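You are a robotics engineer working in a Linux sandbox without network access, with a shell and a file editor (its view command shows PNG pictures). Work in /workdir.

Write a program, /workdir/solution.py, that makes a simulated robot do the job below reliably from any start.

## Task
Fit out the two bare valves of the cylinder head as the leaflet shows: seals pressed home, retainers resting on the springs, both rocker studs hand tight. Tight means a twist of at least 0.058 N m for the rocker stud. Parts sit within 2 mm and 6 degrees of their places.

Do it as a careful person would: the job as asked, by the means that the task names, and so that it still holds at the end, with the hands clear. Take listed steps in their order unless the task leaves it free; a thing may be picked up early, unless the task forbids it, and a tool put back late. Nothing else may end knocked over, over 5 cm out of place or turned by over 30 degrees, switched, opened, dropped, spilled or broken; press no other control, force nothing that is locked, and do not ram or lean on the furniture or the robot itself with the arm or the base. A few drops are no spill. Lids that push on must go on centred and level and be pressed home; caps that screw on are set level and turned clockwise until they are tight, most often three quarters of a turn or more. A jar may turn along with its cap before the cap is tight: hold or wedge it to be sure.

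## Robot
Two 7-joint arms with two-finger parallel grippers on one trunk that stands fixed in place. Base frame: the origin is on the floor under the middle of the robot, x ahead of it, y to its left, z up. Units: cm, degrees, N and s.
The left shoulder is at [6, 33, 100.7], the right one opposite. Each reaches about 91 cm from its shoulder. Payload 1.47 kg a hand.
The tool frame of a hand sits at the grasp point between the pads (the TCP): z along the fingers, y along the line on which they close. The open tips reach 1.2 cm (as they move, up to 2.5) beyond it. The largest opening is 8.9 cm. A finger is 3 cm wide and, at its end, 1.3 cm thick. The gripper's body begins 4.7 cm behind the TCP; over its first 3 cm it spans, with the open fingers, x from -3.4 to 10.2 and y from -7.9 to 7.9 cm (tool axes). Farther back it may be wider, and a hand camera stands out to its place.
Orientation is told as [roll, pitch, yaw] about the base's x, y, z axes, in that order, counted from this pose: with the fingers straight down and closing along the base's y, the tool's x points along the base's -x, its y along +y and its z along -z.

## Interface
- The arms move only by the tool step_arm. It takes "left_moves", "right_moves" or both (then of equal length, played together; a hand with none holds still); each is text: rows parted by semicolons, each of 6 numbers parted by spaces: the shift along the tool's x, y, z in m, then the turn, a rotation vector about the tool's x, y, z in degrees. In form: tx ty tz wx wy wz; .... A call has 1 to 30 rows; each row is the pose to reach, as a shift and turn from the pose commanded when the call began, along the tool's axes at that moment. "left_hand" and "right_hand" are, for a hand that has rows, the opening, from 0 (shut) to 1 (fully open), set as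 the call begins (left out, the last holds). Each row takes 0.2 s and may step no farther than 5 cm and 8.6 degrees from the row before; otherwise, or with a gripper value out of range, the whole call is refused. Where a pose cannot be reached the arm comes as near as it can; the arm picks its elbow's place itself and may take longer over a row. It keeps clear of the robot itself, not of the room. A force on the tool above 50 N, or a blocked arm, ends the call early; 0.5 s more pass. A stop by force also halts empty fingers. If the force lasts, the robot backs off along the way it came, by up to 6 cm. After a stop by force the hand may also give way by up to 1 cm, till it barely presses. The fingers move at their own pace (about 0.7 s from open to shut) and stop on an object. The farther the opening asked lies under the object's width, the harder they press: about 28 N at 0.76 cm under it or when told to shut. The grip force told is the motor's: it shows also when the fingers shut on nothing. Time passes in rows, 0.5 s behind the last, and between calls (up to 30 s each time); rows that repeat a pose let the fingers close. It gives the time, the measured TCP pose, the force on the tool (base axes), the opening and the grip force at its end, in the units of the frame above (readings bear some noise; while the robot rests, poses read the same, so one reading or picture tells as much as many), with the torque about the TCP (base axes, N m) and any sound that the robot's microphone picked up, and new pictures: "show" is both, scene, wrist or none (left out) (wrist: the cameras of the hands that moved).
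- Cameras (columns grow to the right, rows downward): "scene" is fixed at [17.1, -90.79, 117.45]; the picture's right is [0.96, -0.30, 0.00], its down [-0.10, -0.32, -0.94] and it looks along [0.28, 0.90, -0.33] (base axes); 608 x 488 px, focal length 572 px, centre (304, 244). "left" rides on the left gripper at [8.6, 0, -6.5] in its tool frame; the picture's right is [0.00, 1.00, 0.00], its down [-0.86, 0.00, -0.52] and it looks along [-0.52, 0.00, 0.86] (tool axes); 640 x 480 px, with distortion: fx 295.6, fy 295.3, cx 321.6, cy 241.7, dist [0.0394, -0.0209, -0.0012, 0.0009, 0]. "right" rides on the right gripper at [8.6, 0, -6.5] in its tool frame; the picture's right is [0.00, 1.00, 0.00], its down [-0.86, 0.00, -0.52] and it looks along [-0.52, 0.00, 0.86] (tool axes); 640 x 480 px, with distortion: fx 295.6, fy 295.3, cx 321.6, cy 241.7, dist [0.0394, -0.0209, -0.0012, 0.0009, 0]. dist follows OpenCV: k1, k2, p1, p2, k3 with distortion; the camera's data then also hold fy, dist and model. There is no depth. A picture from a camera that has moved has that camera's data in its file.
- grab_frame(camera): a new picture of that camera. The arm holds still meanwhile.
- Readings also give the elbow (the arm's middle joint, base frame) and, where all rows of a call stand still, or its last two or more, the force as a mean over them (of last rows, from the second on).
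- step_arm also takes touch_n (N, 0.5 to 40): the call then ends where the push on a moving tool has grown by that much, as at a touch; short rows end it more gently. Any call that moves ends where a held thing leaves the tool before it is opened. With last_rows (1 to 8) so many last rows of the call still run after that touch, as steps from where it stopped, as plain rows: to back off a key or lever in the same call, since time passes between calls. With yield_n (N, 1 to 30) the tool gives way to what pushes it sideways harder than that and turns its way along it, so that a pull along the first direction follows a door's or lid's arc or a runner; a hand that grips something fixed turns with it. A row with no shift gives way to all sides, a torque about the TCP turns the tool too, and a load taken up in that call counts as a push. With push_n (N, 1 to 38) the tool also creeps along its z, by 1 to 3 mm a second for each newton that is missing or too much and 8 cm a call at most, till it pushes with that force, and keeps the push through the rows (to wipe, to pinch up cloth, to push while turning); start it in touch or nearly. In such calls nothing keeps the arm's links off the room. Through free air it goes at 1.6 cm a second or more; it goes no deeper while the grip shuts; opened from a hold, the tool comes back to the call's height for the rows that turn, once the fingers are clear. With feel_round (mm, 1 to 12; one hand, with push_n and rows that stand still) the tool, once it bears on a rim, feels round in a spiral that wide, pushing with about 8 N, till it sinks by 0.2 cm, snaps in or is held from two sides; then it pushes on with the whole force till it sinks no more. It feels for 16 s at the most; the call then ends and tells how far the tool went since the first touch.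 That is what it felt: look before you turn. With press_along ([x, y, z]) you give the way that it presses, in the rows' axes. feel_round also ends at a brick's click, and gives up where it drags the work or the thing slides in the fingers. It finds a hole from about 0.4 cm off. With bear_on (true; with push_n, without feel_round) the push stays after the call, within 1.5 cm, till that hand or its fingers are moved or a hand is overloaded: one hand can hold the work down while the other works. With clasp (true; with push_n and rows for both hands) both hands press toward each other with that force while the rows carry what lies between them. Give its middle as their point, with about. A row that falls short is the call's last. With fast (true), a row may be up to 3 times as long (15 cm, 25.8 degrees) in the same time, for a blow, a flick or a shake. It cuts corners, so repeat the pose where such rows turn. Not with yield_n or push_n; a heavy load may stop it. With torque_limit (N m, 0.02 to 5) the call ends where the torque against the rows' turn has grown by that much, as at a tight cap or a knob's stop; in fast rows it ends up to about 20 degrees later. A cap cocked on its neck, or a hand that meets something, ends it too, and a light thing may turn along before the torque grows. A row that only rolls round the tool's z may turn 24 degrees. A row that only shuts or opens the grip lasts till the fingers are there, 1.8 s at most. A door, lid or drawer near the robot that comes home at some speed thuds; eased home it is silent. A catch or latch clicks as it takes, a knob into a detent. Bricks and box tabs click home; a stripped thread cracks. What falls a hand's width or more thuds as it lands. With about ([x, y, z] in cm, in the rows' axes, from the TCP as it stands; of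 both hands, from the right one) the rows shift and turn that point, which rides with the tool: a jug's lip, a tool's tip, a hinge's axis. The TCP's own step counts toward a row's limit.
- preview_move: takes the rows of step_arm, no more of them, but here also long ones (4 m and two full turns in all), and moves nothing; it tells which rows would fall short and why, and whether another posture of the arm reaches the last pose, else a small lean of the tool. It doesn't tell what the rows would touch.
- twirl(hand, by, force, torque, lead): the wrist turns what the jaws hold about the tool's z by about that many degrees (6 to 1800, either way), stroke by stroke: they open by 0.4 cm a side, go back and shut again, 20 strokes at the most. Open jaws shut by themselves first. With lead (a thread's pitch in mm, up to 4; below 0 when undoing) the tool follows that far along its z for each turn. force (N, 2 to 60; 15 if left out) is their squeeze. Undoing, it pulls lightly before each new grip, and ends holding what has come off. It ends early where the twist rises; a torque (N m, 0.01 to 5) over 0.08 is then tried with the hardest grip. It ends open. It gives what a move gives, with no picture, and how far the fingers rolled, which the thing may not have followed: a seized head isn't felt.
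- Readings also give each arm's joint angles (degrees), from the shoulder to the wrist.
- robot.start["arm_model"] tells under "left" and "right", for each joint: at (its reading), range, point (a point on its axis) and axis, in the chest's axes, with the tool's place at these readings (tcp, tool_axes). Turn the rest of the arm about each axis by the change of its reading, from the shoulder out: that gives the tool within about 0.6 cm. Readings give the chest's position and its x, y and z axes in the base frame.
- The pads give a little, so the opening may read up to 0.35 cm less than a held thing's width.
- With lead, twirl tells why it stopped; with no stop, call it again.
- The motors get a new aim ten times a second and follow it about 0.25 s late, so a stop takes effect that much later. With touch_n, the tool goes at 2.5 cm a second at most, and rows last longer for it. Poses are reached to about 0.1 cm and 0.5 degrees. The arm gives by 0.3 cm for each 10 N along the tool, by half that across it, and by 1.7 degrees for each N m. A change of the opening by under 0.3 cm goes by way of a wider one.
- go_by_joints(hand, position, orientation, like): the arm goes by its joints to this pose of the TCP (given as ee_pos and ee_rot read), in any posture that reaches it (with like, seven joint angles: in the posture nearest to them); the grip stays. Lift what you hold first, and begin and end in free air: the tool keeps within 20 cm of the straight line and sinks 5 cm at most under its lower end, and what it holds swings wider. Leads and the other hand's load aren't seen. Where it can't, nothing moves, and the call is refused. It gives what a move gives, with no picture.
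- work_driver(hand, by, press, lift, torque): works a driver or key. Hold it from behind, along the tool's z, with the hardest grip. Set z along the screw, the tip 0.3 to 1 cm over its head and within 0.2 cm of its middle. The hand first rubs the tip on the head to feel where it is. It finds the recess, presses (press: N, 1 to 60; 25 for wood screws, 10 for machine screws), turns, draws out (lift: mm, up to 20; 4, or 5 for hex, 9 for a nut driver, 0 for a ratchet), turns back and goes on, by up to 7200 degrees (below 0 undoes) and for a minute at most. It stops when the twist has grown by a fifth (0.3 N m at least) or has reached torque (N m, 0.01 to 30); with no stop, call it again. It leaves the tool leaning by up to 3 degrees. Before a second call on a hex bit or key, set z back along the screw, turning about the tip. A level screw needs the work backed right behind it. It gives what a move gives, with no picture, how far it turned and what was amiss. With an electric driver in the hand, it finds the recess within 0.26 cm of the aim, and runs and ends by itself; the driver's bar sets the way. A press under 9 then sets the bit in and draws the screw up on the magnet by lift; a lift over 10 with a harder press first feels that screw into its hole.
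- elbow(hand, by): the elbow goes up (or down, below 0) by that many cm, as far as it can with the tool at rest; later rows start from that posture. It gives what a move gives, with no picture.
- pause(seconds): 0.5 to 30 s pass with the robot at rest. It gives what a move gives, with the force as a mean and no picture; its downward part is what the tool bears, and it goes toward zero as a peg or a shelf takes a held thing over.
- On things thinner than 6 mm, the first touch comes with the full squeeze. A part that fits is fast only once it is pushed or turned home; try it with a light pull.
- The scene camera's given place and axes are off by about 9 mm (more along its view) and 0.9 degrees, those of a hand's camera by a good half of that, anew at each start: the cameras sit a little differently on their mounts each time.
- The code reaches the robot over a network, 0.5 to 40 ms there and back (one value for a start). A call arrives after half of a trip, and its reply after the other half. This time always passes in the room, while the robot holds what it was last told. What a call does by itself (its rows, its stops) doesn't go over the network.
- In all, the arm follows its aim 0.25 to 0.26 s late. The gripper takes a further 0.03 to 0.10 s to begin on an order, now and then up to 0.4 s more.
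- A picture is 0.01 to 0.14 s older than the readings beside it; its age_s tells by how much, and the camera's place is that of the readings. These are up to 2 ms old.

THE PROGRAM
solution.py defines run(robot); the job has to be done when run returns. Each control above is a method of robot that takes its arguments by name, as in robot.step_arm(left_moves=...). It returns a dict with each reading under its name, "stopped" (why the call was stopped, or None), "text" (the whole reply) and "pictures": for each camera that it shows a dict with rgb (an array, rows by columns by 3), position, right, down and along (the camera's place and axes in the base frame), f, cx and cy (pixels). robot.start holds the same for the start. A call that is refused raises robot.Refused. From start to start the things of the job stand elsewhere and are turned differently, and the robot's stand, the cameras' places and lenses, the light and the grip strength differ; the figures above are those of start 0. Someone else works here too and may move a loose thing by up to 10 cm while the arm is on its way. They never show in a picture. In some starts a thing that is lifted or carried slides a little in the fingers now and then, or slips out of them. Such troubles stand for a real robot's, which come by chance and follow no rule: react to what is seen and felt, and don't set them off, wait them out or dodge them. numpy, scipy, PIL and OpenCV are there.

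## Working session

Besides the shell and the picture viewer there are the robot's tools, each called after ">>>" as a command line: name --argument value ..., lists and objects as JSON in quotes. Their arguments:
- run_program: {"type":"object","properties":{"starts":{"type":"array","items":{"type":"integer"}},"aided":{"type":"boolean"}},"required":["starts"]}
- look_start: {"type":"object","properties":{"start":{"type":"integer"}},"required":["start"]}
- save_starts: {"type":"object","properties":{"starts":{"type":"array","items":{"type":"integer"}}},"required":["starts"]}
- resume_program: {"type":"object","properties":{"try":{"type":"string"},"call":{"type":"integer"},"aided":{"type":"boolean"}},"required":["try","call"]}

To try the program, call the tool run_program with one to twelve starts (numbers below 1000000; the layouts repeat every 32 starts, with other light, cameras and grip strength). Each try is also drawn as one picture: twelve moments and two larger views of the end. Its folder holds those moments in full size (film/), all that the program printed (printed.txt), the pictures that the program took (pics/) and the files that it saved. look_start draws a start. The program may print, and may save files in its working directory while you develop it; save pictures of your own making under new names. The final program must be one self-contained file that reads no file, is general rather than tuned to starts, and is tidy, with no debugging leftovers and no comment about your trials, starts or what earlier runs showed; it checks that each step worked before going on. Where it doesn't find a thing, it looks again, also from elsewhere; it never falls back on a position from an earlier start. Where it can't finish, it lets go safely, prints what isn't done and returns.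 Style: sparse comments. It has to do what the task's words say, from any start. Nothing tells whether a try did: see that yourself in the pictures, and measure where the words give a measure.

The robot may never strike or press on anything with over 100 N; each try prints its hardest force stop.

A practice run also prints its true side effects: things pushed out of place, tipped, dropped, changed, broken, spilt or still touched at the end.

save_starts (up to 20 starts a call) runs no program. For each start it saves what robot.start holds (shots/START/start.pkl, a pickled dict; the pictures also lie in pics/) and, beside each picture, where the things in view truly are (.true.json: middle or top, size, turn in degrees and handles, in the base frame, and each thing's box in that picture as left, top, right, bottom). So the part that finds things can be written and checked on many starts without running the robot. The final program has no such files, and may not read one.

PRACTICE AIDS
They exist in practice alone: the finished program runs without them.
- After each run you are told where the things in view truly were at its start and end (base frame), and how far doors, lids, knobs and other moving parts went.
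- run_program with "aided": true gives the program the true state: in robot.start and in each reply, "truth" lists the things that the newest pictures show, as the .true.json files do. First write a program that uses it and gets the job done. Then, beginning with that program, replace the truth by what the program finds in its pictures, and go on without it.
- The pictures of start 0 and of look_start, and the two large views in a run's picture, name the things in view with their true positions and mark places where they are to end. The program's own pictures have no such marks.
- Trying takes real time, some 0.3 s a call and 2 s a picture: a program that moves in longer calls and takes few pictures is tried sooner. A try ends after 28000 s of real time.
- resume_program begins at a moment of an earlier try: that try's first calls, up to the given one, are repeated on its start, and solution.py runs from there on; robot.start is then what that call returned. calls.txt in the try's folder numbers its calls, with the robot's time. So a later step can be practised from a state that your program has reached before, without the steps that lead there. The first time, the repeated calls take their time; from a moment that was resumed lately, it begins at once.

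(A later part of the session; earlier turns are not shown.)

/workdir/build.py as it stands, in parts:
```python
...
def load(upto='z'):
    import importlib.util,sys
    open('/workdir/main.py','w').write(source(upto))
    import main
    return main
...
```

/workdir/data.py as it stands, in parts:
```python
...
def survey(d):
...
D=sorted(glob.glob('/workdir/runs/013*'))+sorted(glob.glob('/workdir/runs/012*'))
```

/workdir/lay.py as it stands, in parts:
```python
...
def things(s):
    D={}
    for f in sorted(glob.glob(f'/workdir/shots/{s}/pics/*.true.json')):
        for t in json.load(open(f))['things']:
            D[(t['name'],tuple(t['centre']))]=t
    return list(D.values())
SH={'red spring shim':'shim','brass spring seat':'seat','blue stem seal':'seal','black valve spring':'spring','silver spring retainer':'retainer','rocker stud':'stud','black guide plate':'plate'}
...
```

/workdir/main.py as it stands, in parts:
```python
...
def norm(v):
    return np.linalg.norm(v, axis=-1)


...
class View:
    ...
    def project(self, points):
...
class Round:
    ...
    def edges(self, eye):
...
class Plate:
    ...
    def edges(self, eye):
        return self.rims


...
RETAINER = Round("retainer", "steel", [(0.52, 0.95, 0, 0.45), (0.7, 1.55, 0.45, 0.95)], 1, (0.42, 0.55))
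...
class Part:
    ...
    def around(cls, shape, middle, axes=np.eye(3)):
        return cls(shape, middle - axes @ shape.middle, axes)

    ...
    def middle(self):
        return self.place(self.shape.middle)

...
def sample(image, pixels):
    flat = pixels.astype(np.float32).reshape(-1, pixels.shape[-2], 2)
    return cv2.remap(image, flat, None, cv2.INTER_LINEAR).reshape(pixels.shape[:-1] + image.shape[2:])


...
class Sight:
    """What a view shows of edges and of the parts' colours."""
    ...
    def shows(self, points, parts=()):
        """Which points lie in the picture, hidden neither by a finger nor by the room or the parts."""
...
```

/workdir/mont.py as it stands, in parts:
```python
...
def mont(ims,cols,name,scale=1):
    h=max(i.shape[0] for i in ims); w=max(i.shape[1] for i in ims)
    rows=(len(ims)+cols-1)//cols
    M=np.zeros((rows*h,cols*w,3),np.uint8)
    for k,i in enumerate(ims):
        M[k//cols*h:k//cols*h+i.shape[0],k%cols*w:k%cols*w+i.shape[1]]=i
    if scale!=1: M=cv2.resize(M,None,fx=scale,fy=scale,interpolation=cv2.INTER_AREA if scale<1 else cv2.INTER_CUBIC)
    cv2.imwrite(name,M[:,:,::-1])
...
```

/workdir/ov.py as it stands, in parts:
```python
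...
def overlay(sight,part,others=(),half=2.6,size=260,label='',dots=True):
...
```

```bash
cd /workdir; cat src/e_arm.py; cat build.py wrap.py lay.py data.py t4.py ov.py t5.py solution.py
```

```text
# ---------------------------------------------------------------- arms

class Arm:
    """One arm. Every move starts from the latest reading, so errors do not add up."""

    def __init__(self, robot, side, calibration):
        self.robot, self.side, self.calibration = robot, side, calibration
        self.sign = 1 if side == "left" else -1
        self.note(robot.start)
        self.base = np.array(robot.start["chest position"]) + robot.start["arm_model"][side]["point"][0]

    def note(self, reply):
        self.reply, self.gap = reply, reply[self.side + "_finger_gap"]
        self.position, self.axes = self.calibration.to_head(*tool_reading(reply, self.side))
        return reply

    @property
    def shoulder(self):
        return self.calibration.to_head(self.base)[0]

    def outward(self, position, axes):
        """The yaw at which the camera faces away from the shoulder, mid-range for the wrist."""
        way = position - 24.7 * axes[..., 2] - self.shoulder
        return np.degrees(np.arctan2(way[..., 1], way[..., 0])) + 180

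    def twist(self, position, axes):
        yaw = np.degrees(np.arctan2(-axes[..., 1, 0] - axes[..., 0, 1], axes[..., 1, 1] - axes[..., 0, 0]))
        return wrap(yaw - self.outward(position, axes))

    def stretch(self, position, axes):
        """The distance from the shoulder to the wrist."""
        fingers = axes[..., 2]
        way = position - 24.7 * fingers - self.shoulder
        return norm(way - 7.6 * unit(way - fingers * np.sum(way * fingers, -1, keepdims=True)))

    def path(self, start, end, pace=4.5, turn_pace=8.0):
        """Poses from one pose to another; the wrist turns the way that its range allows."""
        twists = [self.twist(*start), self.twist(*end)]
        wrist = self.sign * self.reply[self.side + "_joint angles"][6]
        for k, (position, axes) in enumerate((start, end)):
            if abs(wrist - twists[k]) > 250 and np.trace(axes.T @ self.axes) > 2.9:
                twists[k] += np.copysign(360, wrist)
        yaws = np.array(twists) + [self.outward(*start), self.outward(*end)]
        turned = np.hypot(yaws[1] - yaws[0], angle(start[1][:, 2], end[1][:, 2]))
        count = int(np.ceil(max(norm(end[0] - start[0]) / pace, turned / turn_pace, 1)))
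        while True:
            poses = [(start[0] + t * (end[0] - start[0]),
                      frame_of(-unit((1 - t) * start[1][:, 2] + t * end[1][:, 2]))
                      @ hand_axes((1 - t) * yaws[0] + t * yaws[1], 0)) for t in np.linspace(0, 1, count + 1)]
            if all(np.trace(a[1].T @ b[1]) > 1 + 2 * np.cos(np.radians(turn_pace + 0.2)) for a, b in zip(poses, poses[1:])):
                return poses[1:]
            count += 1

    def rows(self, poses):
        return ";".join(" ".join(f"{v:.5f}" for v in (
            *(position - self.position) @ self.axes / 100,
            *Rotation.from_matrix(self.axes.T @ axes).as_rotvec(degrees=True))) for position, axes in poses)

    def step(self, poses, gap=None, **options):
        options[self.side + "_moves"] = self.rows(poses)
        if gap is not None:
            options[self.side + "_hand"] = float(np.clip(gap / 8.9, 0, 1))
        return self.note(self.robot.step_arm(**options))

    @property
    def pose(self):
        return self.position, self.axes

    def go(self, *stops, gap=None, look=False, pace=4.5, **options):
        """Moves through the poses; with look, returns the picture taken at the last one."""
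        stops = list(stops)
        while True:
            poses, ends = [], []
            for start, end in zip([self.pose] + stops, stops):
                poses += self.path(start, end, pace)
                ends.append(len(poses))
            if len(poses) < 30:
                break
            if self.step(poses[:24], gap, **options)["stopped"] or norm(self.position - poses[23][0]) > 2:
                raise Trouble(f"the {self.side} arm was held up: {self.reply['stopped'] or 'out of reach'}")
            stops = [stop for stop, end in zip(stops, ends) if end > 24]
        if not look:
            return self.step(poses, gap, **options)
        view = View(self.step(poses + poses[-1:], gap, show="wrist", **options), self.side)
        view.holes = self.calibration.place(view)
        self.position, self.axes = view.tool
        return view

    def eye_at(self, eye, yaw, tilt):
        axes = hand_axes(yaw, tilt)
        return np.array(eye, float) - axes @ self.calibration.mount(self.side)[0], axes

    def park(self):
        spot = self.shoulder + [24, 17 * self.sign, 10]
        yaw = self.outward(spot, DOWN) + np.clip(self.twist(*self.pose), -120, 120)
        self.go((spot, hand_axes(yaw, 0)))


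import glob
def source(upto='z'):
    return ''.join(open(f).read() for f in sorted(glob.glob('/workdir/src/*.py')) if f.split('/')[-1][0]<=upto).rstrip()+'\n'
def load(upto='z'):
    import importlib.util,sys
    open('/workdir/main.py','w').write(source(upto))
    import main
    return main
if __name__=='__main__': open('/workdir/main.py','w').write(source())
import pickle,time,numpy as np
class Logged:
    def __init__(s,robot):
        s._r=robot;s.start=robot.start;s.Refused=robot.Refused;s.log=[('start',{},robot.start,0)];s.t0=time.time()
    def __getattr__(s,name):
        f=getattr(s._r,name)
        def call(**kw):
            try:o=f(**kw)
            except s.Refused as e:
                s.log.append((name,kw,dict(refused=str(e)),time.time()-s.t0));raise
            s.log.append((name,kw,o,time.time()-s.t0));return o
        return call
    def save(s): pickle.dump(s.log,open('log.pkl','wb'))
import json,glob,numpy as np,pickle
def things(s):
    D={}
    for f in sorted(glob.glob(f'/workdir/shots/{s}/pics/*.true.json')):
        for t in json.load(open(f))['things']:
            D[(t['name'],tuple(t['centre']))]=t
    return list(D.values())
SH={'red spring shim':'shim','brass spring seat':'seat','blue stem seal':'seal','black valve spring':'spring','silver spring retainer':'retainer','rocker stud':'stud','black guide plate':'plate'}
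def origin(s):
    t=[t for t in things(s) if 'shim' in t['name']][0]
    return np.array([t['centre'][0]+17,t['centre'][1]-26,84.2])
if __name__=='__main__':
  for s in range(32):
    O=origin(s);T=things(s)
    out=[]
    for k in ['plate','seat','stud','seal','spring','retainer']:
        for t in T:
            if SH.get(t['name'])==k:
                c=np.array(t['centre'])-O*[1,1,0]
                out.append('%s(%.1f,%.1f,%.1f%s)'%(k[:4],*c,'' if t['tilt']==0 and k!='plate' else '|%d,%d'%(t['tilt'],t['yaw'])))
    print(s,O[:2],' '.join(out))
import pickle,glob,numpy as np,build
from lay import things,origin,SH
M=build.load()
def survey(d):
    L=pickle.load(open(d+'/log.pkl','rb'));st=L[0][2]
    V=[M.View(st,k) for k in M.SIDES]
    s=int(d.split('start')[1])%32
    cal=M.Calibration(np.r_[origin(s)+[.3,-.3,.2],0],V)
    for v in V[::-1]: cal.place(v)
    W=[]
    for n,kw,o,t in L[1:]:
        for k in o.get('pictures',{}):
            v=M.View(o,k);cal.place(v);W.append(v)
    for v in W: v.holes=cal.place(v,learn=False)
    T=[(SH[t['name']],np.array(t['centre'])-origin(s),t['tilt'],t['yaw']) for t in things(s) if t['name'] in SH]
    return cal,W,T,s
D=sorted(glob.glob('/workdir/runs/013*'))+sorted(glob.glob('/workdir/runs/012*'))
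from data import *
from main import *
import sys,time
SHP=dict(shim=SHIM,seal=SEAL,seat=SEAT,plate=PLATE,spring=SPRING,retainer=RETAINER,stud=STUD)
for d in [D[int(k)] for k in sys.argv[1:]]:
    cal,W,T,s=survey(d);t0=time.time()
    S=Search([Sight(v) for v in W]);taken=[]
    for k,sh in SHP.items():
        n=1 if k in('shim','plate') else 2;t0=time.time()
        F=S.find(sh,n,taken);out=[]
        for p in F[:n+1]:
            c=p.middle if sh.round else p.place(np.array([1.1,0,.6]))
            t=min([t for t in T if t[0]==k],key=lambda t:norm(t[1]-c));e=c-t[1]
            out.append('[%.2f e%.2f c%.2f %s]'%(p.score,getattr(p,'edge_score',0),getattr(p,'colour_score',0),'%.2f %.2f %.2f l%d/%d'%(*e,p.lean,t[2]) if norm(e)<1.5 else 'X %d %d'%tuple(c[:2])))
        taken+=[p for p in F[:n] if p.score>.45]
        print(s,k,'%.1fs'%(time.time()-t0),*out)
import cv2,numpy as np
def overlay(sight,part,others=(),half=2.6,size=260,label='',dots=True):
    v=sight.view;c=v.project(part.middle);r=half*295/((part.middle-v.eye)@v.axes[:,2])
    k=size/2/r;A=np.array([[k,0,size/2-k*c[0]],[0,k,size/2-k*c[1]]])
    im=cv2.warpAffine(v.rgb,A,(size,size),flags=cv2.INTER_CUBIC)
    im=np.clip(im.astype(float)*(230/max(np.percentile(im,99),60)),0,255).astype('u1')
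    m=sight.model(part,others) if dots else None
    if m is not None:
        for p in m[0][:len(m[2])]@A[:,:2].T+A[:,2]: cv2.circle(im,tuple(np.int32(p*16)),12,(0,255,0),-1,cv2.LINE_AA,4)
    cv2.putText(im,label,(2,12),0,.45,(255,255,0),1)
    return im
from data import *
from main import *
from ov import overlay
from mont import mont
cal,W,T,s=survey(D[0])
SS=[Sight(v) for v in W];S=Search(SS)
ims=[]
for k,sh in (('retainer',RETAINER),('seat',SEAT)):
    t=[t for t in T if t[0]==k and t[2]==0][0]
    p=Part.around(sh,t[1]-[0,0,.025 if k=='retainer' else 0])
    for g in sorted([g for g in SS if g.shows(p.middle[None]+Z*.6)[0]],key=lambda g:norm(g.view.eye-p.middle))[:3]:
        ims+= [overlay(g,p),overlay(g,p,dots=False)]
mont(ims,6,'v/a.png')
m=S.layers[1];size=6.6
offsets = np.arange(-9, 10)[:, None] + 1j * np.arange(-9, 10) + 1e-6
rim = np.exp(-(np.abs(offsets) - size) ** 2) * (np.abs(offsets) / offsets) ** 2
e=(cv2.filter2D(m["edges"].real, -1, rim.real)- cv2.filter2D(m["edges"].imag, -1, rim.imag)) / np.abs(rim).sum()
mont([np.dstack([np.clip(a,0,1)*255]*3).astype('u1') for a in (m['brass'],m['steel'],e*2+.5,m['edges'].real+.5)],2,'v/b.png',2)
import sys; sys.path.insert(0,'/workdir')
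from wrap import Logged
exec(''.join(open('/workdir/src/'+f).read() for f in ('a_base.py','b_view.py','e_arm.py')))
def run(robot):
    robot=Logged(robot)
    try: job(robot)
    finally: robot.save()
def job(robot):
    V=[View(robot.start,k) for k in SIDES]
    F=[find_head(v) for v in V]
    cal=Calibration(max(F)[1:],V)
    for k in np.argsort([-f[0] for f in F]): cal.place(V[k])
    A={s:Arm(robot,s,cal) for s in SIDES}
    A['left'].park();H=[]
    for side in ('right','left'):
        a=A[side];s=a.sign;a.note(a.reply)
        P=[a.eye_at((-20,-6*s,15),90*s,12),a.eye_at((-20,15*s,15),90*s,12),a.eye_at((-6,9*s,21),130*s,35),a.eye_at((-6,5*s,21),230*s,35),
           a.eye_at((-23,12*s,15),-90*s,12),a.eye_at((-23,33*s,15),-90*s,12)]
        if a.twist(*a.pose)*s>0: P=P[::-1]
        for p in P:
            v=a.go(p,look=True);H.append(v.holes)
            if norm(a.position-p[0])>1: print('short',side,a.position-p[0])
        if side=='right': a.park()
    print(H,np.round(cal.state[:3],2))
```

View /workdir/start0/pics/000_right.png

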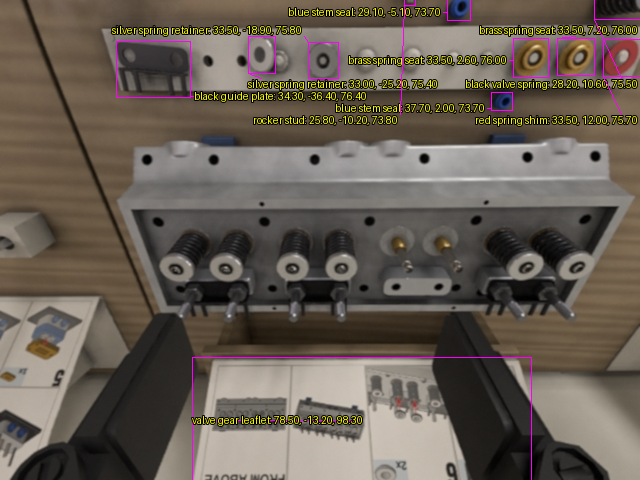

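View /workdir/start0/pics/000_scene.png

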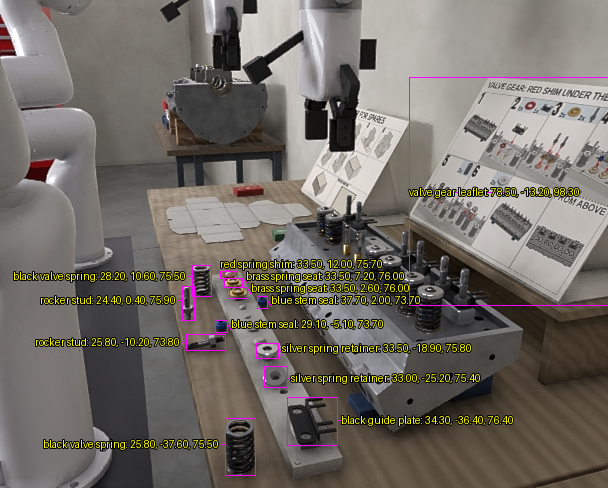

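```bash
cd /workdir; python3 lay.py; cat mont.py showv.py; ls runs
```

```text
0 [ 50.5 -14. ] plat(-16.2,-22.4,76.4|0,-95) seat(-17.0,21.2,76.0) seat(-17.0,16.6,76.0) stud(-26.1,14.4,75.9) stud(-24.7,3.8,73.8|96,89) seal(-12.8,16.0,73.7) seal(-21.4,8.9,73.7) spri(-22.3,24.6,75.5) spri(-24.7,-23.6,75.5) reta(-17.0,-4.9,75.8) reta(-17.5,-11.2,75.4|25,93)
1 [50.5  6. ] plat(-16.2,-23.2,76.4|0,-90) seat(-17.0,21.2,76.0) seat(-17.0,16.6,76.0) stud(-13.1,11.6,75.9) stud(-11.3,-23.3,75.9) seal(-11.5,-7.9,73.7) seal(-23.7,-19.8,73.7) spri(-25.7,-12.5,75.5) spri(-9.9,27.7,75.5) reta(-17.0,-4.9,75.8) reta(-16.9,-15.9,75.1)
2 [60.5 -4. ] plat(-15.8,-21.9,76.4|0,-87) seat(-17.0,21.2,76.0) seat(-17.0,13.4,75.3|12,95) stud(-12.5,10.2,75.9) stud(-9.8,-5.9,75.9) seal(-22.4,5.8,73.7) seal(-10.1,15.4,73.7) spri(-11.5,2.2,75.5) spri(-26.4,-13.7,75.5) reta(-17.0,-4.9,75.8) reta(-17.0,-9.5,75.8)
3 [60.5  1. ] plat(-16.2,-23.2,76.4|0,-90) seat(-17.0,21.2,76.0) seat(-17.0,16.6,76.0) stud(-24.6,9.7,73.8|96,101) stud(-10.4,-27.0,75.9) seal(-25.0,3.5,73.7) seal(-25.9,27.6,73.7) spri(-20.9,31.8,75.5) spri(-23.8,18.1,75.5) reta(-17.0,-4.9,75.8) reta(-17.0,-9.5,75.8)
4 [65.5 -4. ] plat(-16.2,-24.0,76.4|0,-87) seat(-17.0,21.2,76.0) seat(-18.0,10.2,75.3|10,99) stud(-21.5,-17.3,75.9) stud(-9.1,-29.1,75.9) seal(-21.7,-10.8,73.7) seal(-23.0,16.9,73.7) spri(-26.3,8.7,75.5) spri(-11.4,-8.7,75.5) reta(-17.3,-2.9,75.1|4,86) reta(-17.0,-9.5,75.8)
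5 [60.5  6. ] plat(-15.8,-22.3,76.4|0,-91) seat(-17.0,21.2,76.0) seat(-17.8,14.5,75.6|22,85) stud(-25.5,-7.8,75.9) stud(-24.5,-24.0,75.9) seal(-9.1,0.6,73.7) seal(-23.2,-0.1,73.7) spri(-10.2,27.1,75.5) spri(-25.1,-15.4,74.5|90,93) reta(-17.0,-4.9,75.8) reta(-17.0,-9.5,75.8)
6 [ 65.5 -14. ] plat(-16.0,-24.1,76.4|0,-92) seat(-17.0,21.2,76.0) seat(-17.0,16.6,76.0) stud(-21.9,-10.1,75.9) stud(-22.1,-24.8,75.9) seal(-9.3,15.0,73.7) seal(-24.8,7.5,73.7) spri(-23.2,15.7,75.5) spri(-12.3,-10.1,75.5) reta(-17.2,-2.3,75.2|6,92) reta(-17.2,-15.5,75.1)
7 [55.5  6. ] plat(-16.2,-23.2,76.4|0,-90) seat(-17.0,21.2,76.0) seat(-17.0,16.6,76.0) stud(-20.1,-31.6,75.9) stud(-22.1,-11.2,75.9) seal(-19.7,10.1,75.3) seal(-23.3,6.2,73.7) spri(-23.9,32.0,75.5) spri(-11.4,4.4,75.5) reta(-17.0,-4.9,75.8) reta(-17.0,-9.5,75.8)
8 [55.5 -4. ] plat(-16.2,-24.0,76.4|0,-90) seat(-17.0,21.2,76.0) seat(-17.0,16.6,76.0) stud(-17.6,-32.0,75.9) stud(-10.6,11.1,75.9) seal(-21.8,2.5,73.7) seal(-24.5,-12.3,73.7) spri(-22.9,-25.1,75.5) spri(-11.5,1.0,74.5|90,89) reta(-17.0,-4.9,75.8) reta(-17.5,-14.0,75.1)
9 [55.5 -9. ] plat(-16.2,-23.2,76.4|0,-90) seat(-17.0,21.2,76.0) seat(-17.0,16.6,76.0) stud(-21.7,-10.1,75.9) stud(-21.7,-3.9,75.9) seal(-21.5,15.1,73.7) seal(-21.2,8.9,73.7) spri(-7.9,29.6,75.5) spri(-11.2,8.6,74.6|90,-93) reta(-16.9,-3.2,75.4|26,96) reta(-17.0,-9.5,75.8)
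10 [ 70.5 -14. ] plat(-16.2,-23.2,76.4|0,-90) seat(-17.0,21.2,76.0) seat(-17.0,16.6,76.0) stud(-21.9,-18.9,75.9) stud(-11.5,-2.8,75.9) seal(-24.3,28.9,73.7) seal(-12.8,-9.7,73.7) spri(-23.6,-10.0,75.5) spri(-26.1,-2.1,75.5) reta(-17.0,-4.9,75.8) reta(-17.4,-11.4,75.1|4,92)
11 [55.5 -9. ] plat(-15.9,-22.0,76.4|0,-69) seat(-17.0,21.2,76.0) seat(-17.0,16.6,76.0) stud(-24.7,10.7,73.8|96,103) stud(-13.2,-14.9,75.9) seal(-24.6,9.2,73.7) seal(-26.9,25.3,73.7) spri(-25.9,-6.6,75.5) spri(-25.9,-23.5,75.5) reta(-17.0,-4.9,75.8) reta(-17.0,-9.5,75.8)
12 [55.5  1. ] plat(-16.2,-23.2,76.4|0,-90) seat(-17.0,21.2,76.0) seat(-17.0,10.8,75.5) stud(-10.1,1.0,73.8|96,89) stud(-16.2,-31.4,75.9) seal(-9.4,-0.8,73.7) seal(-11.4,-18.2,73.7) spri(-24.2,25.5,75.5) spri(-23.6,6.2,75.5) reta(-17.0,-4.9,75.8) reta(-17.6,-11.4,75.1|4,88)
13 [65.5 -9. ] plat(-16.2,-23.4,76.4|0,-80) seat(-17.0,21.2,76.0) seat(-17.0,16.6,76.0) stud(-24.9,-8.0,75.9) stud(-10.2,0.7,73.8|96,103) seal(-18.5,2.1,75.3) seal(-12.0,4.8,73.7) spri(-23.9,6.7,75.5) spri(-23.6,12.2,75.5) reta(-17.0,-4.9,75.8) reta(-17.0,-9.5,75.8)
14 [70.5 -9. ] plat(-16.2,-23.2,76.4|0,-90) seat(-17.0,21.2,76.0) seat(-17.0,16.6,76.0) stud(-23.1,-28.9,75.9) stud(-12.5,-6.8,75.9) seal(-24.7,-15.2,73.7) seal(-11.1,8.3,73.7) spri(-23.9,3.2,74.5|90,-90) spri(-23.0,-8.9,75.5) reta(-17.0,-4.9,75.8) reta(-17.0,-9.5,75.8)
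15 [55.5 -9. ] plat(-16.2,-23.2,76.4|0,-90) seat(-17.0,21.2,76.0) seat(-16.2,13.0,75.3|12,91) stud(-24.0,-5.9,75.9) stud(-11.8,-3.3,75.9) seal(-25.8,19.9,73.7) seal(-7.8,7.6,74.1|62,-66) spri(-26.0,-14.0,75.5) spri(-12.3,-15.5,75.5) reta(-16.8,-2.8,75.1|4,90) reta(-17.0,-9.5,75.8)
16 [70.5 -9. ] plat(-16.2,-23.2,76.4|0,-90) seat(-16.8,9.7,75.3|12,83) seat(-17.0,16.6,76.0) stud(-16.0,-31.4,75.9) stud(-22.8,17.5,75.9) seal(-8.0,26.6,73.7) seal(-23.3,24.1,73.7) spri(-9.9,-26.7,75.5) spri(-11.3,-12.5,75.5) reta(-17.2,-3.2,75.4|28,85) reta(-17.0,-9.5,75.8)
17 [55.5 -9. ] plat(-16.2,-23.2,76.4|0,-90) seat(-17.0,21.2,76.0) seat(-17.0,16.6,76.0) stud(-10.3,5.5,73.8|96,-81) stud(-10.5,-9.9,75.9) seal(-18.6,35.5,73.7) seal(-13.9,32.6,73.7) spri(-24.2,-13.5,75.5) spri(-24.3,8.9,75.5) reta(-17.2,-2.8,75.1|4,95) reta(-16.6,-13.4,75.1)
18 [70.5 -4. ] plat(-16.2,-23.2,76.4|0,-90) seat(-17.0,21.2,76.0) seat(-16.1,10.4,75.3|10,87) stud(-10.1,-32.0,75.9) stud(-22.0,19.8,75.9) seal(-12.9,4.9,73.7) seal(-13.1,22.3,73.7) spri(-24.4,-14.0,75.5) spri(-24.9,2.5,75.5) reta(-17.5,-2.9,75.1|4,90) reta(-16.2,-13.5,75.1)
19 [70.5 -9. ] plat(-16.1,-23.9,76.4|0,-90) seat(-17.0,21.2,76.0) seat(-17.0,16.6,76.0) stud(-24.4,5.0,73.8|96,88) stud(-12.6,9.2,75.9) seal(-25.6,8.6,73.7) seal(-21.2,-6.4,73.7) spri(-11.0,27.3,75.5) spri(-25.0,-14.5,75.5) reta(-17.0,-4.9,75.8) reta(-17.0,-14.7,75.1)
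20 [65.5 -9. ] plat(-16.2,-23.2,76.4|0,-90) seat(-17.2,11.0,75.3|11,106) seat(-17.0,16.6,76.0) stud(-12.6,5.6,75.9) stud(-11.3,10.3,75.9) seal(-22.1,-16.7,73.7) seal(-24.0,3.2,73.7) spri(-24.5,29.4,75.5) spri(-22.3,-10.2,75.5) reta(-17.0,-4.9,75.8) reta(-16.7,-11.9,75.1)
21 [ 60.5 -14. ] plat(-16.2,-23.2,76.4|0,-90) seat(-17.0,21.2,76.0) seat(-17.0,16.6,76.0) stud(-11.8,9.4,75.9) stud(-12.4,-30.6,75.9) seal(-8.5,30.9,73.7) seal(-12.6,23.7,73.7) spri(-26.2,-8.0,75.5) spri(-11.0,-2.1,75.5) reta(-17.4,-2.7,75.1|4,94) reta(-17.0,-9.5,75.8)
22 [50.5  1. ] plat(-16.2,-23.2,76.4|0,-90) seat(-17.0,21.2,76.0) seat(-17.0,16.6,76.0) stud(-22.3,12.3,75.9) stud(-19.6,-31.5,75.9) seal(-11.9,10.2,73.7) seal(-12.7,33.3,73.7) spri(-21.7,2.7,75.5) spri(-26.3,1.0,75.5) reta(-17.0,-4.9,75.8) reta(-17.4,-11.9,75.1)
23 [65.5  6. ] plat(-16.3,-22.7,76.4|0,-80) seat(-17.0,21.2,76.0) seat(-17.0,16.6,76.0) stud(-24.0,7.2,73.8|96,79) stud(-24.2,-26.6,75.9) seal(-13.2,1.8,73.9|90,-89) seal(-26.9,15.7,73.7) spri(-26.2,2.1,75.5) spri(-22.9,-16.2,75.5) reta(-17.0,-4.9,75.8) reta(-17.0,-9.5,75.8)
24 [60.5  6. ] plat(-16.0,-23.8,76.4|0,-92) seat(-17.0,21.2,76.0) seat(-17.0,16.6,76.0) stud(-19.8,-30.1,75.9) stud(-13.2,9.3,75.9) seal(-22.1,3.7,73.7|180,-136) seal(-9.1,-8.6,73.7) spri(-22.4,10.2,75.5) spri(-22.4,-16.3,75.5) reta(-17.0,-4.9,75.8) reta(-16.6,-15.1,75.1)
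25 [ 70.5 -14. ] plat(-16.1,-23.0,76.4|0,-95) seat(-17.0,21.2,76.0) seat(-16.2,14.5,75.5|21,89) stud(-12.0,15.2,75.9) stud(-23.5,6.0,75.9) seal(-23.6,-6.8,73.7) seal(-9.1,-10.9,73.7) spri(-22.5,-13.2,75.5) spri(-11.4,4.4,75.5) reta(-16.2,-14.4,75.1) reta(-17.0,-9.5,75.8)
26 [ 60.5 -14. ] plat(-16.2,-23.2,76.4|0,-90) seat(-17.0,21.2,76.0) seat(-16.9,14.0,75.7|9,87) stud(-25.2,-14.5,75.9) stud(-12.3,0.6,75.9) seal(-21.7,3.3,73.7) seal(-7.9,2.1,73.9|90,-69) spri(-23.6,12.8,75.5) spri(-10.4,28.4,75.5) reta(-16.9,-3.2,75.4|26,87) reta(-17.0,-9.5,75.8)
27 [70.5  1. ] plat(-16.0,-22.8,76.4|0,-95) seat(-17.0,21.2,76.0) seat(-17.0,16.6,76.0) stud(-11.8,-9.5,75.9) stud(-5.0,-29.5,75.9) seal(-22.3,-8.2,73.7) seal(-26.3,11.4,73.7) spri(-24.1,-13.9,75.5) spri(-22.7,23.7,75.5) reta(-17.0,-4.9,75.8) reta(-17.0,-11.3,75.4|24,99)
28 [55.5 -4. ] plat(-15.8,-23.8,76.4|0,-89) seat(-17.0,21.2,76.0) seat(-17.0,16.6,76.0) stud(-22.7,-22.1,75.9) stud(-25.9,-1.8,75.9) seal(-26.9,15.1,73.7) seal(-26.5,26.9,73.7) spri(-16.9,-14.5,77.1) spri(-23.3,22.0,75.5) reta(-16.7,-3.2,75.4|26,93) reta(-17.0,-9.5,75.8)
29 [55.5 -9. ] plat(-16.2,-23.2,76.4|0,-90) seat(-17.0,21.2,76.0) seat(-17.0,16.6,76.0) stud(-24.1,-0.9,75.9) stud(-10.2,-27.2,75.9) seal(-24.1,29.5,73.7) seal(-15.7,11.7,75.3) spri(-12.3,33.1,75.5) spri(-15.7,-31.3,75.5) reta(-16.9,6.5,75.2|6,89) reta(-17.6,-14.2,75.1)
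30 [70.5 -4. ] plat(-16.2,-23.2,76.4|0,-90) seat(-17.0,21.2,76.0) seat(-16.9,10.3,75.3|11,102) stud(-22.8,-0.9,75.9) stud(-12.2,-8.5,75.9) seal(-16.9,-14.2,75.3) seal(-9.1,7.6,73.7) spri(-25.3,5.7,75.5) spri(-24.8,15.5,75.5) reta(-17.0,-4.9,75.8) reta(-17.0,-9.5,75.8)
31 [50.5 -9. ] plat(-16.0,-22.0,76.4|0,-70) seat(-17.0,21.2,76.0) seat(-16.3,14.4,75.6|24,97) stud(-23.3,-2.6,75.9) stud(-22.4,-32.5,75.9) seal(-12.5,-13.3,73.7) seal(-12.6,-17.2,73.9|90,60) spri(-10.8,8.2,74.5|90,-88) spri(-23.9,-11.7,75.5) reta(-17.0,-2.3,75.2|6,84) reta(-17.0,-9.5,75.8)
import pickle,numpy as np,cv2,sys
def mont(ims,cols,name,scale=1):
    h=max(i.shape[0] for i in ims); w=max(i.shape[1] for i in ims)
    rows=(len(ims)+cols-1)//cols
    M=np.zeros((rows*h,cols*w,3),np.uint8)
    for k,i in enumerate(ims):
        M[k//cols*h:k//cols*h+i.shape[0],k%cols*w:k%cols*w+i.shape[1]]=i
    if scale!=1: M=cv2.resize(M,None,fx=scale,fy=scale,interpolation=cv2.INTER_AREA if scale<1 else cv2.INTER_CUBIC)
    cv2.imwrite(name,M[:,:,::-1])
def st(s): return pickle.load(open(f'/workdir/shots/{s}/start.pkl','rb'))
if __name__=='__main__':
    for g in range(4):
        ims=[]
        for s in range(g*9,min(32,g*9+9)):
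            im=st(s)['pictures']['scene']['rgb'].copy()
            cv2.putText(im,str(s),(5,25),0,0.8,(255,255,0),2)
            ims.append(im)
        mont(ims,3,f'v/scene{g}.png')
import sys,glob
from mont import *
d=sys.argv[1]
L=pickle.load(open(glob.glob('runs/'+d+'*')[-1]+'/log.pkl','rb'))
ims=[];sel=[int(a) for a in sys.argv[2:]]
for i,(n,kw,o,t) in enumerate(L):
    if i==0 or (sel and i not in sel): continue
    for k,p in o.get('pictures',{}).items():
        im=p['rgb'].copy();cv2.putText(im,'%d %s'%(i,k),(5,20),0,.7,(255,255,0),2);ims.append(im)
mont(ims,3,'v/a.png',1 if len(ims)<=6 else .8)
002_start1
004_start0
005_start3
006_start3
007_start3
008_start3
009_start3
010_start9
011_start1
012_start27
012_start31
013_start32
013_start37
013_start43
013_start44
013_start45
013_start47
013_start48
013_start55
013_start56
013_start58
013_start60
013_start62
```

```bash
cd /workdir; export OMP_NUM_THREADS=1 OPENBLAS_NUM_THREADS=1; cat > t5.py <<'E'
from data import *
from main import *
from ov import overlay
from mont import mont
ims=[]
for t in things(0):
    if t['name'] in SH: print({k:v for k,v in t.items() if k!='box'})
for di in (0,3,6):
  cal,W,T,s=survey(D[di])
  SS=[Sight(v) for v in W]
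  for t in [t for t in T if t[0]=='retainer']:
    p=Part.around(RETAINER,t[1]-[0,0,.025])
    for g in sorted([g for g in SS if g.shows(p.middle[None]+Z*1)[0]],key=lambda g:norm(g.view.eye-p.middle))[:4]:
        ims+= [overlay(g,p,dots=False,size=200,label='%d t%d'%(s,t[2]))]
mont(ims,8,'v/a.png')
E
python3 t5.py
```

```text
{'name': 'brass spring seat', 'centre': [33.5, 7.2, 76.0], 'size': [3.3, 3.3, 0.8], 'yaw': 90.0, 'tilt': 0, 'foot_top_z': [75.6, 76.4]}
{'name': 'black valve spring', 'centre': [28.2, 10.6, 75.5], 'size': [3.2, 3.2, 5.1], 'yaw': -177.0, 'tilt': 0, 'foot_top_z': [73.0, 78.1]}
{'name': 'silver spring retainer', 'centre': [33.5, -18.9, 75.8], 'size': [3.1, 3.1, 1.0], 'yaw': 90.0, 'tilt': 0, 'foot_top_z': [75.3, 76.2]}
{'name': 'brass spring seat', 'centre': [33.5, 2.6, 76.0], 'size': [3.3, 3.3, 0.8], 'yaw': 90.0, 'tilt': 0, 'foot_top_z': [75.6, 76.4]}
{'name': 'black valve spring', 'centre': [25.8, -37.6, 75.5], 'size': [3.2, 3.2, 5.1], 'yaw': -132.0, 'tilt': 0, 'foot_top_z': [73.0, 78.1]}
{'name': 'silver spring retainer', 'centre': [33.0, -25.2, 75.4], 'size': [3.1, 3.1, 1.0], 'yaw': 93.0, 'tilt': 25, 'foot_top_z': [74.2, 76.6]}
{'name': 'red spring shim', 'centre': [33.5, 12.0, 75.7], 'size': [3.3, 3.3, 0.2], 'yaw': 90.0, 'tilt': 0, 'foot_top_z': [75.6, 75.7]}
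{'name': 'black guide plate', 'centre': [34.3, -36.4, 76.4], 'size': [7.0, 4.4, 1.2], 'yaw': -95.0, 'tilt': 0, 'foot_top_z': [75.8, 77.0]}
{'name': 'blue stem seal', 'centre': [37.7, 2.0, 73.7], 'size': [1.8, 1.8, 1.5], 'yaw': -147.0, 'tilt': 0, 'foot_top_z': [73.0, 74.5]}
{'name': 'rocker stud', 'centre': [24.4, 0.4, 75.9], 'size': [2.0, 1.7, 5.9], 'yaw': 8.0, 'tilt': 0, 'foot_top_z': [73.0, 78.9]}
{'name': 'blue stem seal', 'centre': [29.1, -5.1, 73.7], 'size': [1.8, 1.8, 1.5], 'yaw': 124.0, 'tilt': 0, 'foot_top_z': [73.0, 74.5]}
{'name': 'rocker stud', 'centre': [25.8, -10.2, 73.8], 'size': [2.0, 1.7, 5.9], 'yaw': 89.0, 'tilt': 96, 'foot_top_z': [72.6, 75.0]}
```

View /workdir/v/a.png

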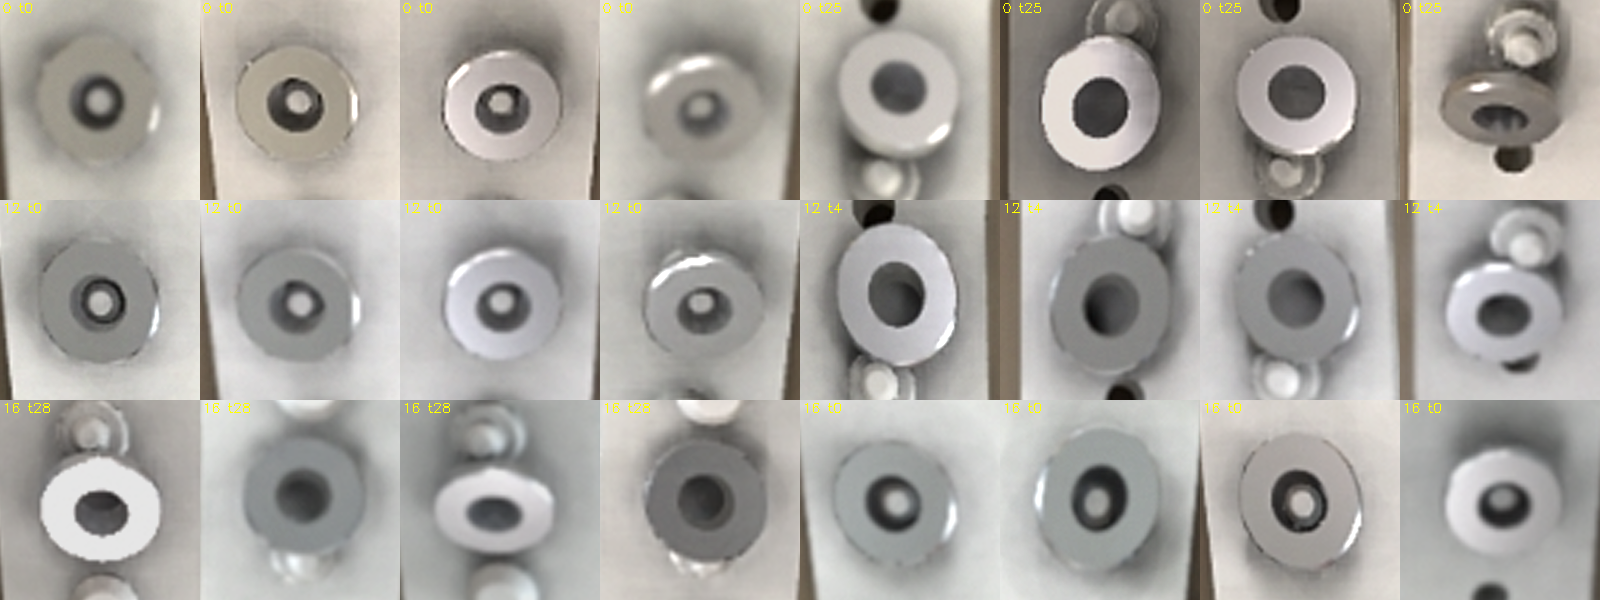

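```bash
cd /workdir; export OMP_NUM_THREADS=1 OPENBLAS_NUM_THREADS=1; cat > cache.py <<'E'
from data import *
import pickle
out=[]
for d in D:
    cal,W,T,s=survey(d); out.append((cal,W,T,s))
pickle.dump(out,open('surveys.pkl','wb'))
E
python3 cache.py; cat > t6.py <<'E'
import build;build.load()
from main import *
import pickle
from mont import mont
S=pickle.load(open('surveys.pkl','rb'))
R=np.arange(.3,1.9,.025);H=np.arange(-.3,1.4,.05)
acc={k:np.zeros((len(H),len(R))) for k in ('retainer','seat','shim')};cnt={k:0 for k in acc}
pos=dict(retainer=[(-17,-4.9,-8.9),(-17,-9.5,-8.9)],seat=[(-17,21.2,-8.6),(-17,16.6,-8.6)],shim=[(-17,26,-8.6)])
a=np.arange(40)*np.pi/20
for cal,W,T,s in S:
    SS=[Sight(v) for v in W]
    for k in acc:
        for p in pos[k]:
            p=np.array(p)
            if not any(t[0]==k and norm(t[1][:2]-p[:2])<.15 and t[2]==0 for t in T): continue
            for g in SS:
                if not g.shows(p[None]+Z*1.2)[0] or norm(g.view.eye-p)>36: continue
                P=p+np.stack(np.broadcast_arrays(R[None,:,None]*np.cos(a),R[None,:,None]*np.sin(a),H[:,None,None]),-1)
                px=g.view.project(P);al=(np.roll(px,-1,2)-np.roll(px,1,2))@[1,1j];n=-al**2/abs(al)**2
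                e=sample(g.edges[0],px.reshape(-1,40,2)).reshape(px.shape)
                acc[k]+=(e[...,0]*n.real+e[...,1]*n.imag).mean(-1);cnt[k]+=1
import scipy.ndimage as nd
for k in acc:
    m=acc[k]/cnt[k];pk=(m==nd.maximum_filter(m,7))&(m>.2)
    print(k,cnt[k],[(round(R[j],2),round(H[i],2),round(m[i,j],2)) for i,j in zip(*np.nonzero(pk))])
mont([cv2.resize(cv2.applyColorMap(np.uint8(np.clip(acc[k][::-1]/cnt[k]*350,0,255)),cv2.COLORMAP_JET)[...,::-1],None,fx=6,fy=12,interpolation=0) for k in acc],3,'v/a.png')
E
python3 t6.py | sed 's/np.float64//g'
```

```text
retainer 156 [((1.88), (-0.05), (0.3)), ((0.3), (0.6), (0.53)), ((1.5), (0.85), (0.48)), ((0.68), (0.9), (0.63))]
seat 102 [((1.65), (0.05), (0.72)), ((1.05), (0.1), (0.37)), ((0.88), (0.4), (0.47)), ((0.45), (0.6), (0.67)), ((0.68), (0.75), (0.6)), ((1.18), (0.9), (0.4)), ((0.95), (1.15), (0.36))]
shim 28 [((1.63), (0.1), (0.73)), ((0.68), (0.15), (0.7)), ((1.13), (1.25), (0.39))]
```

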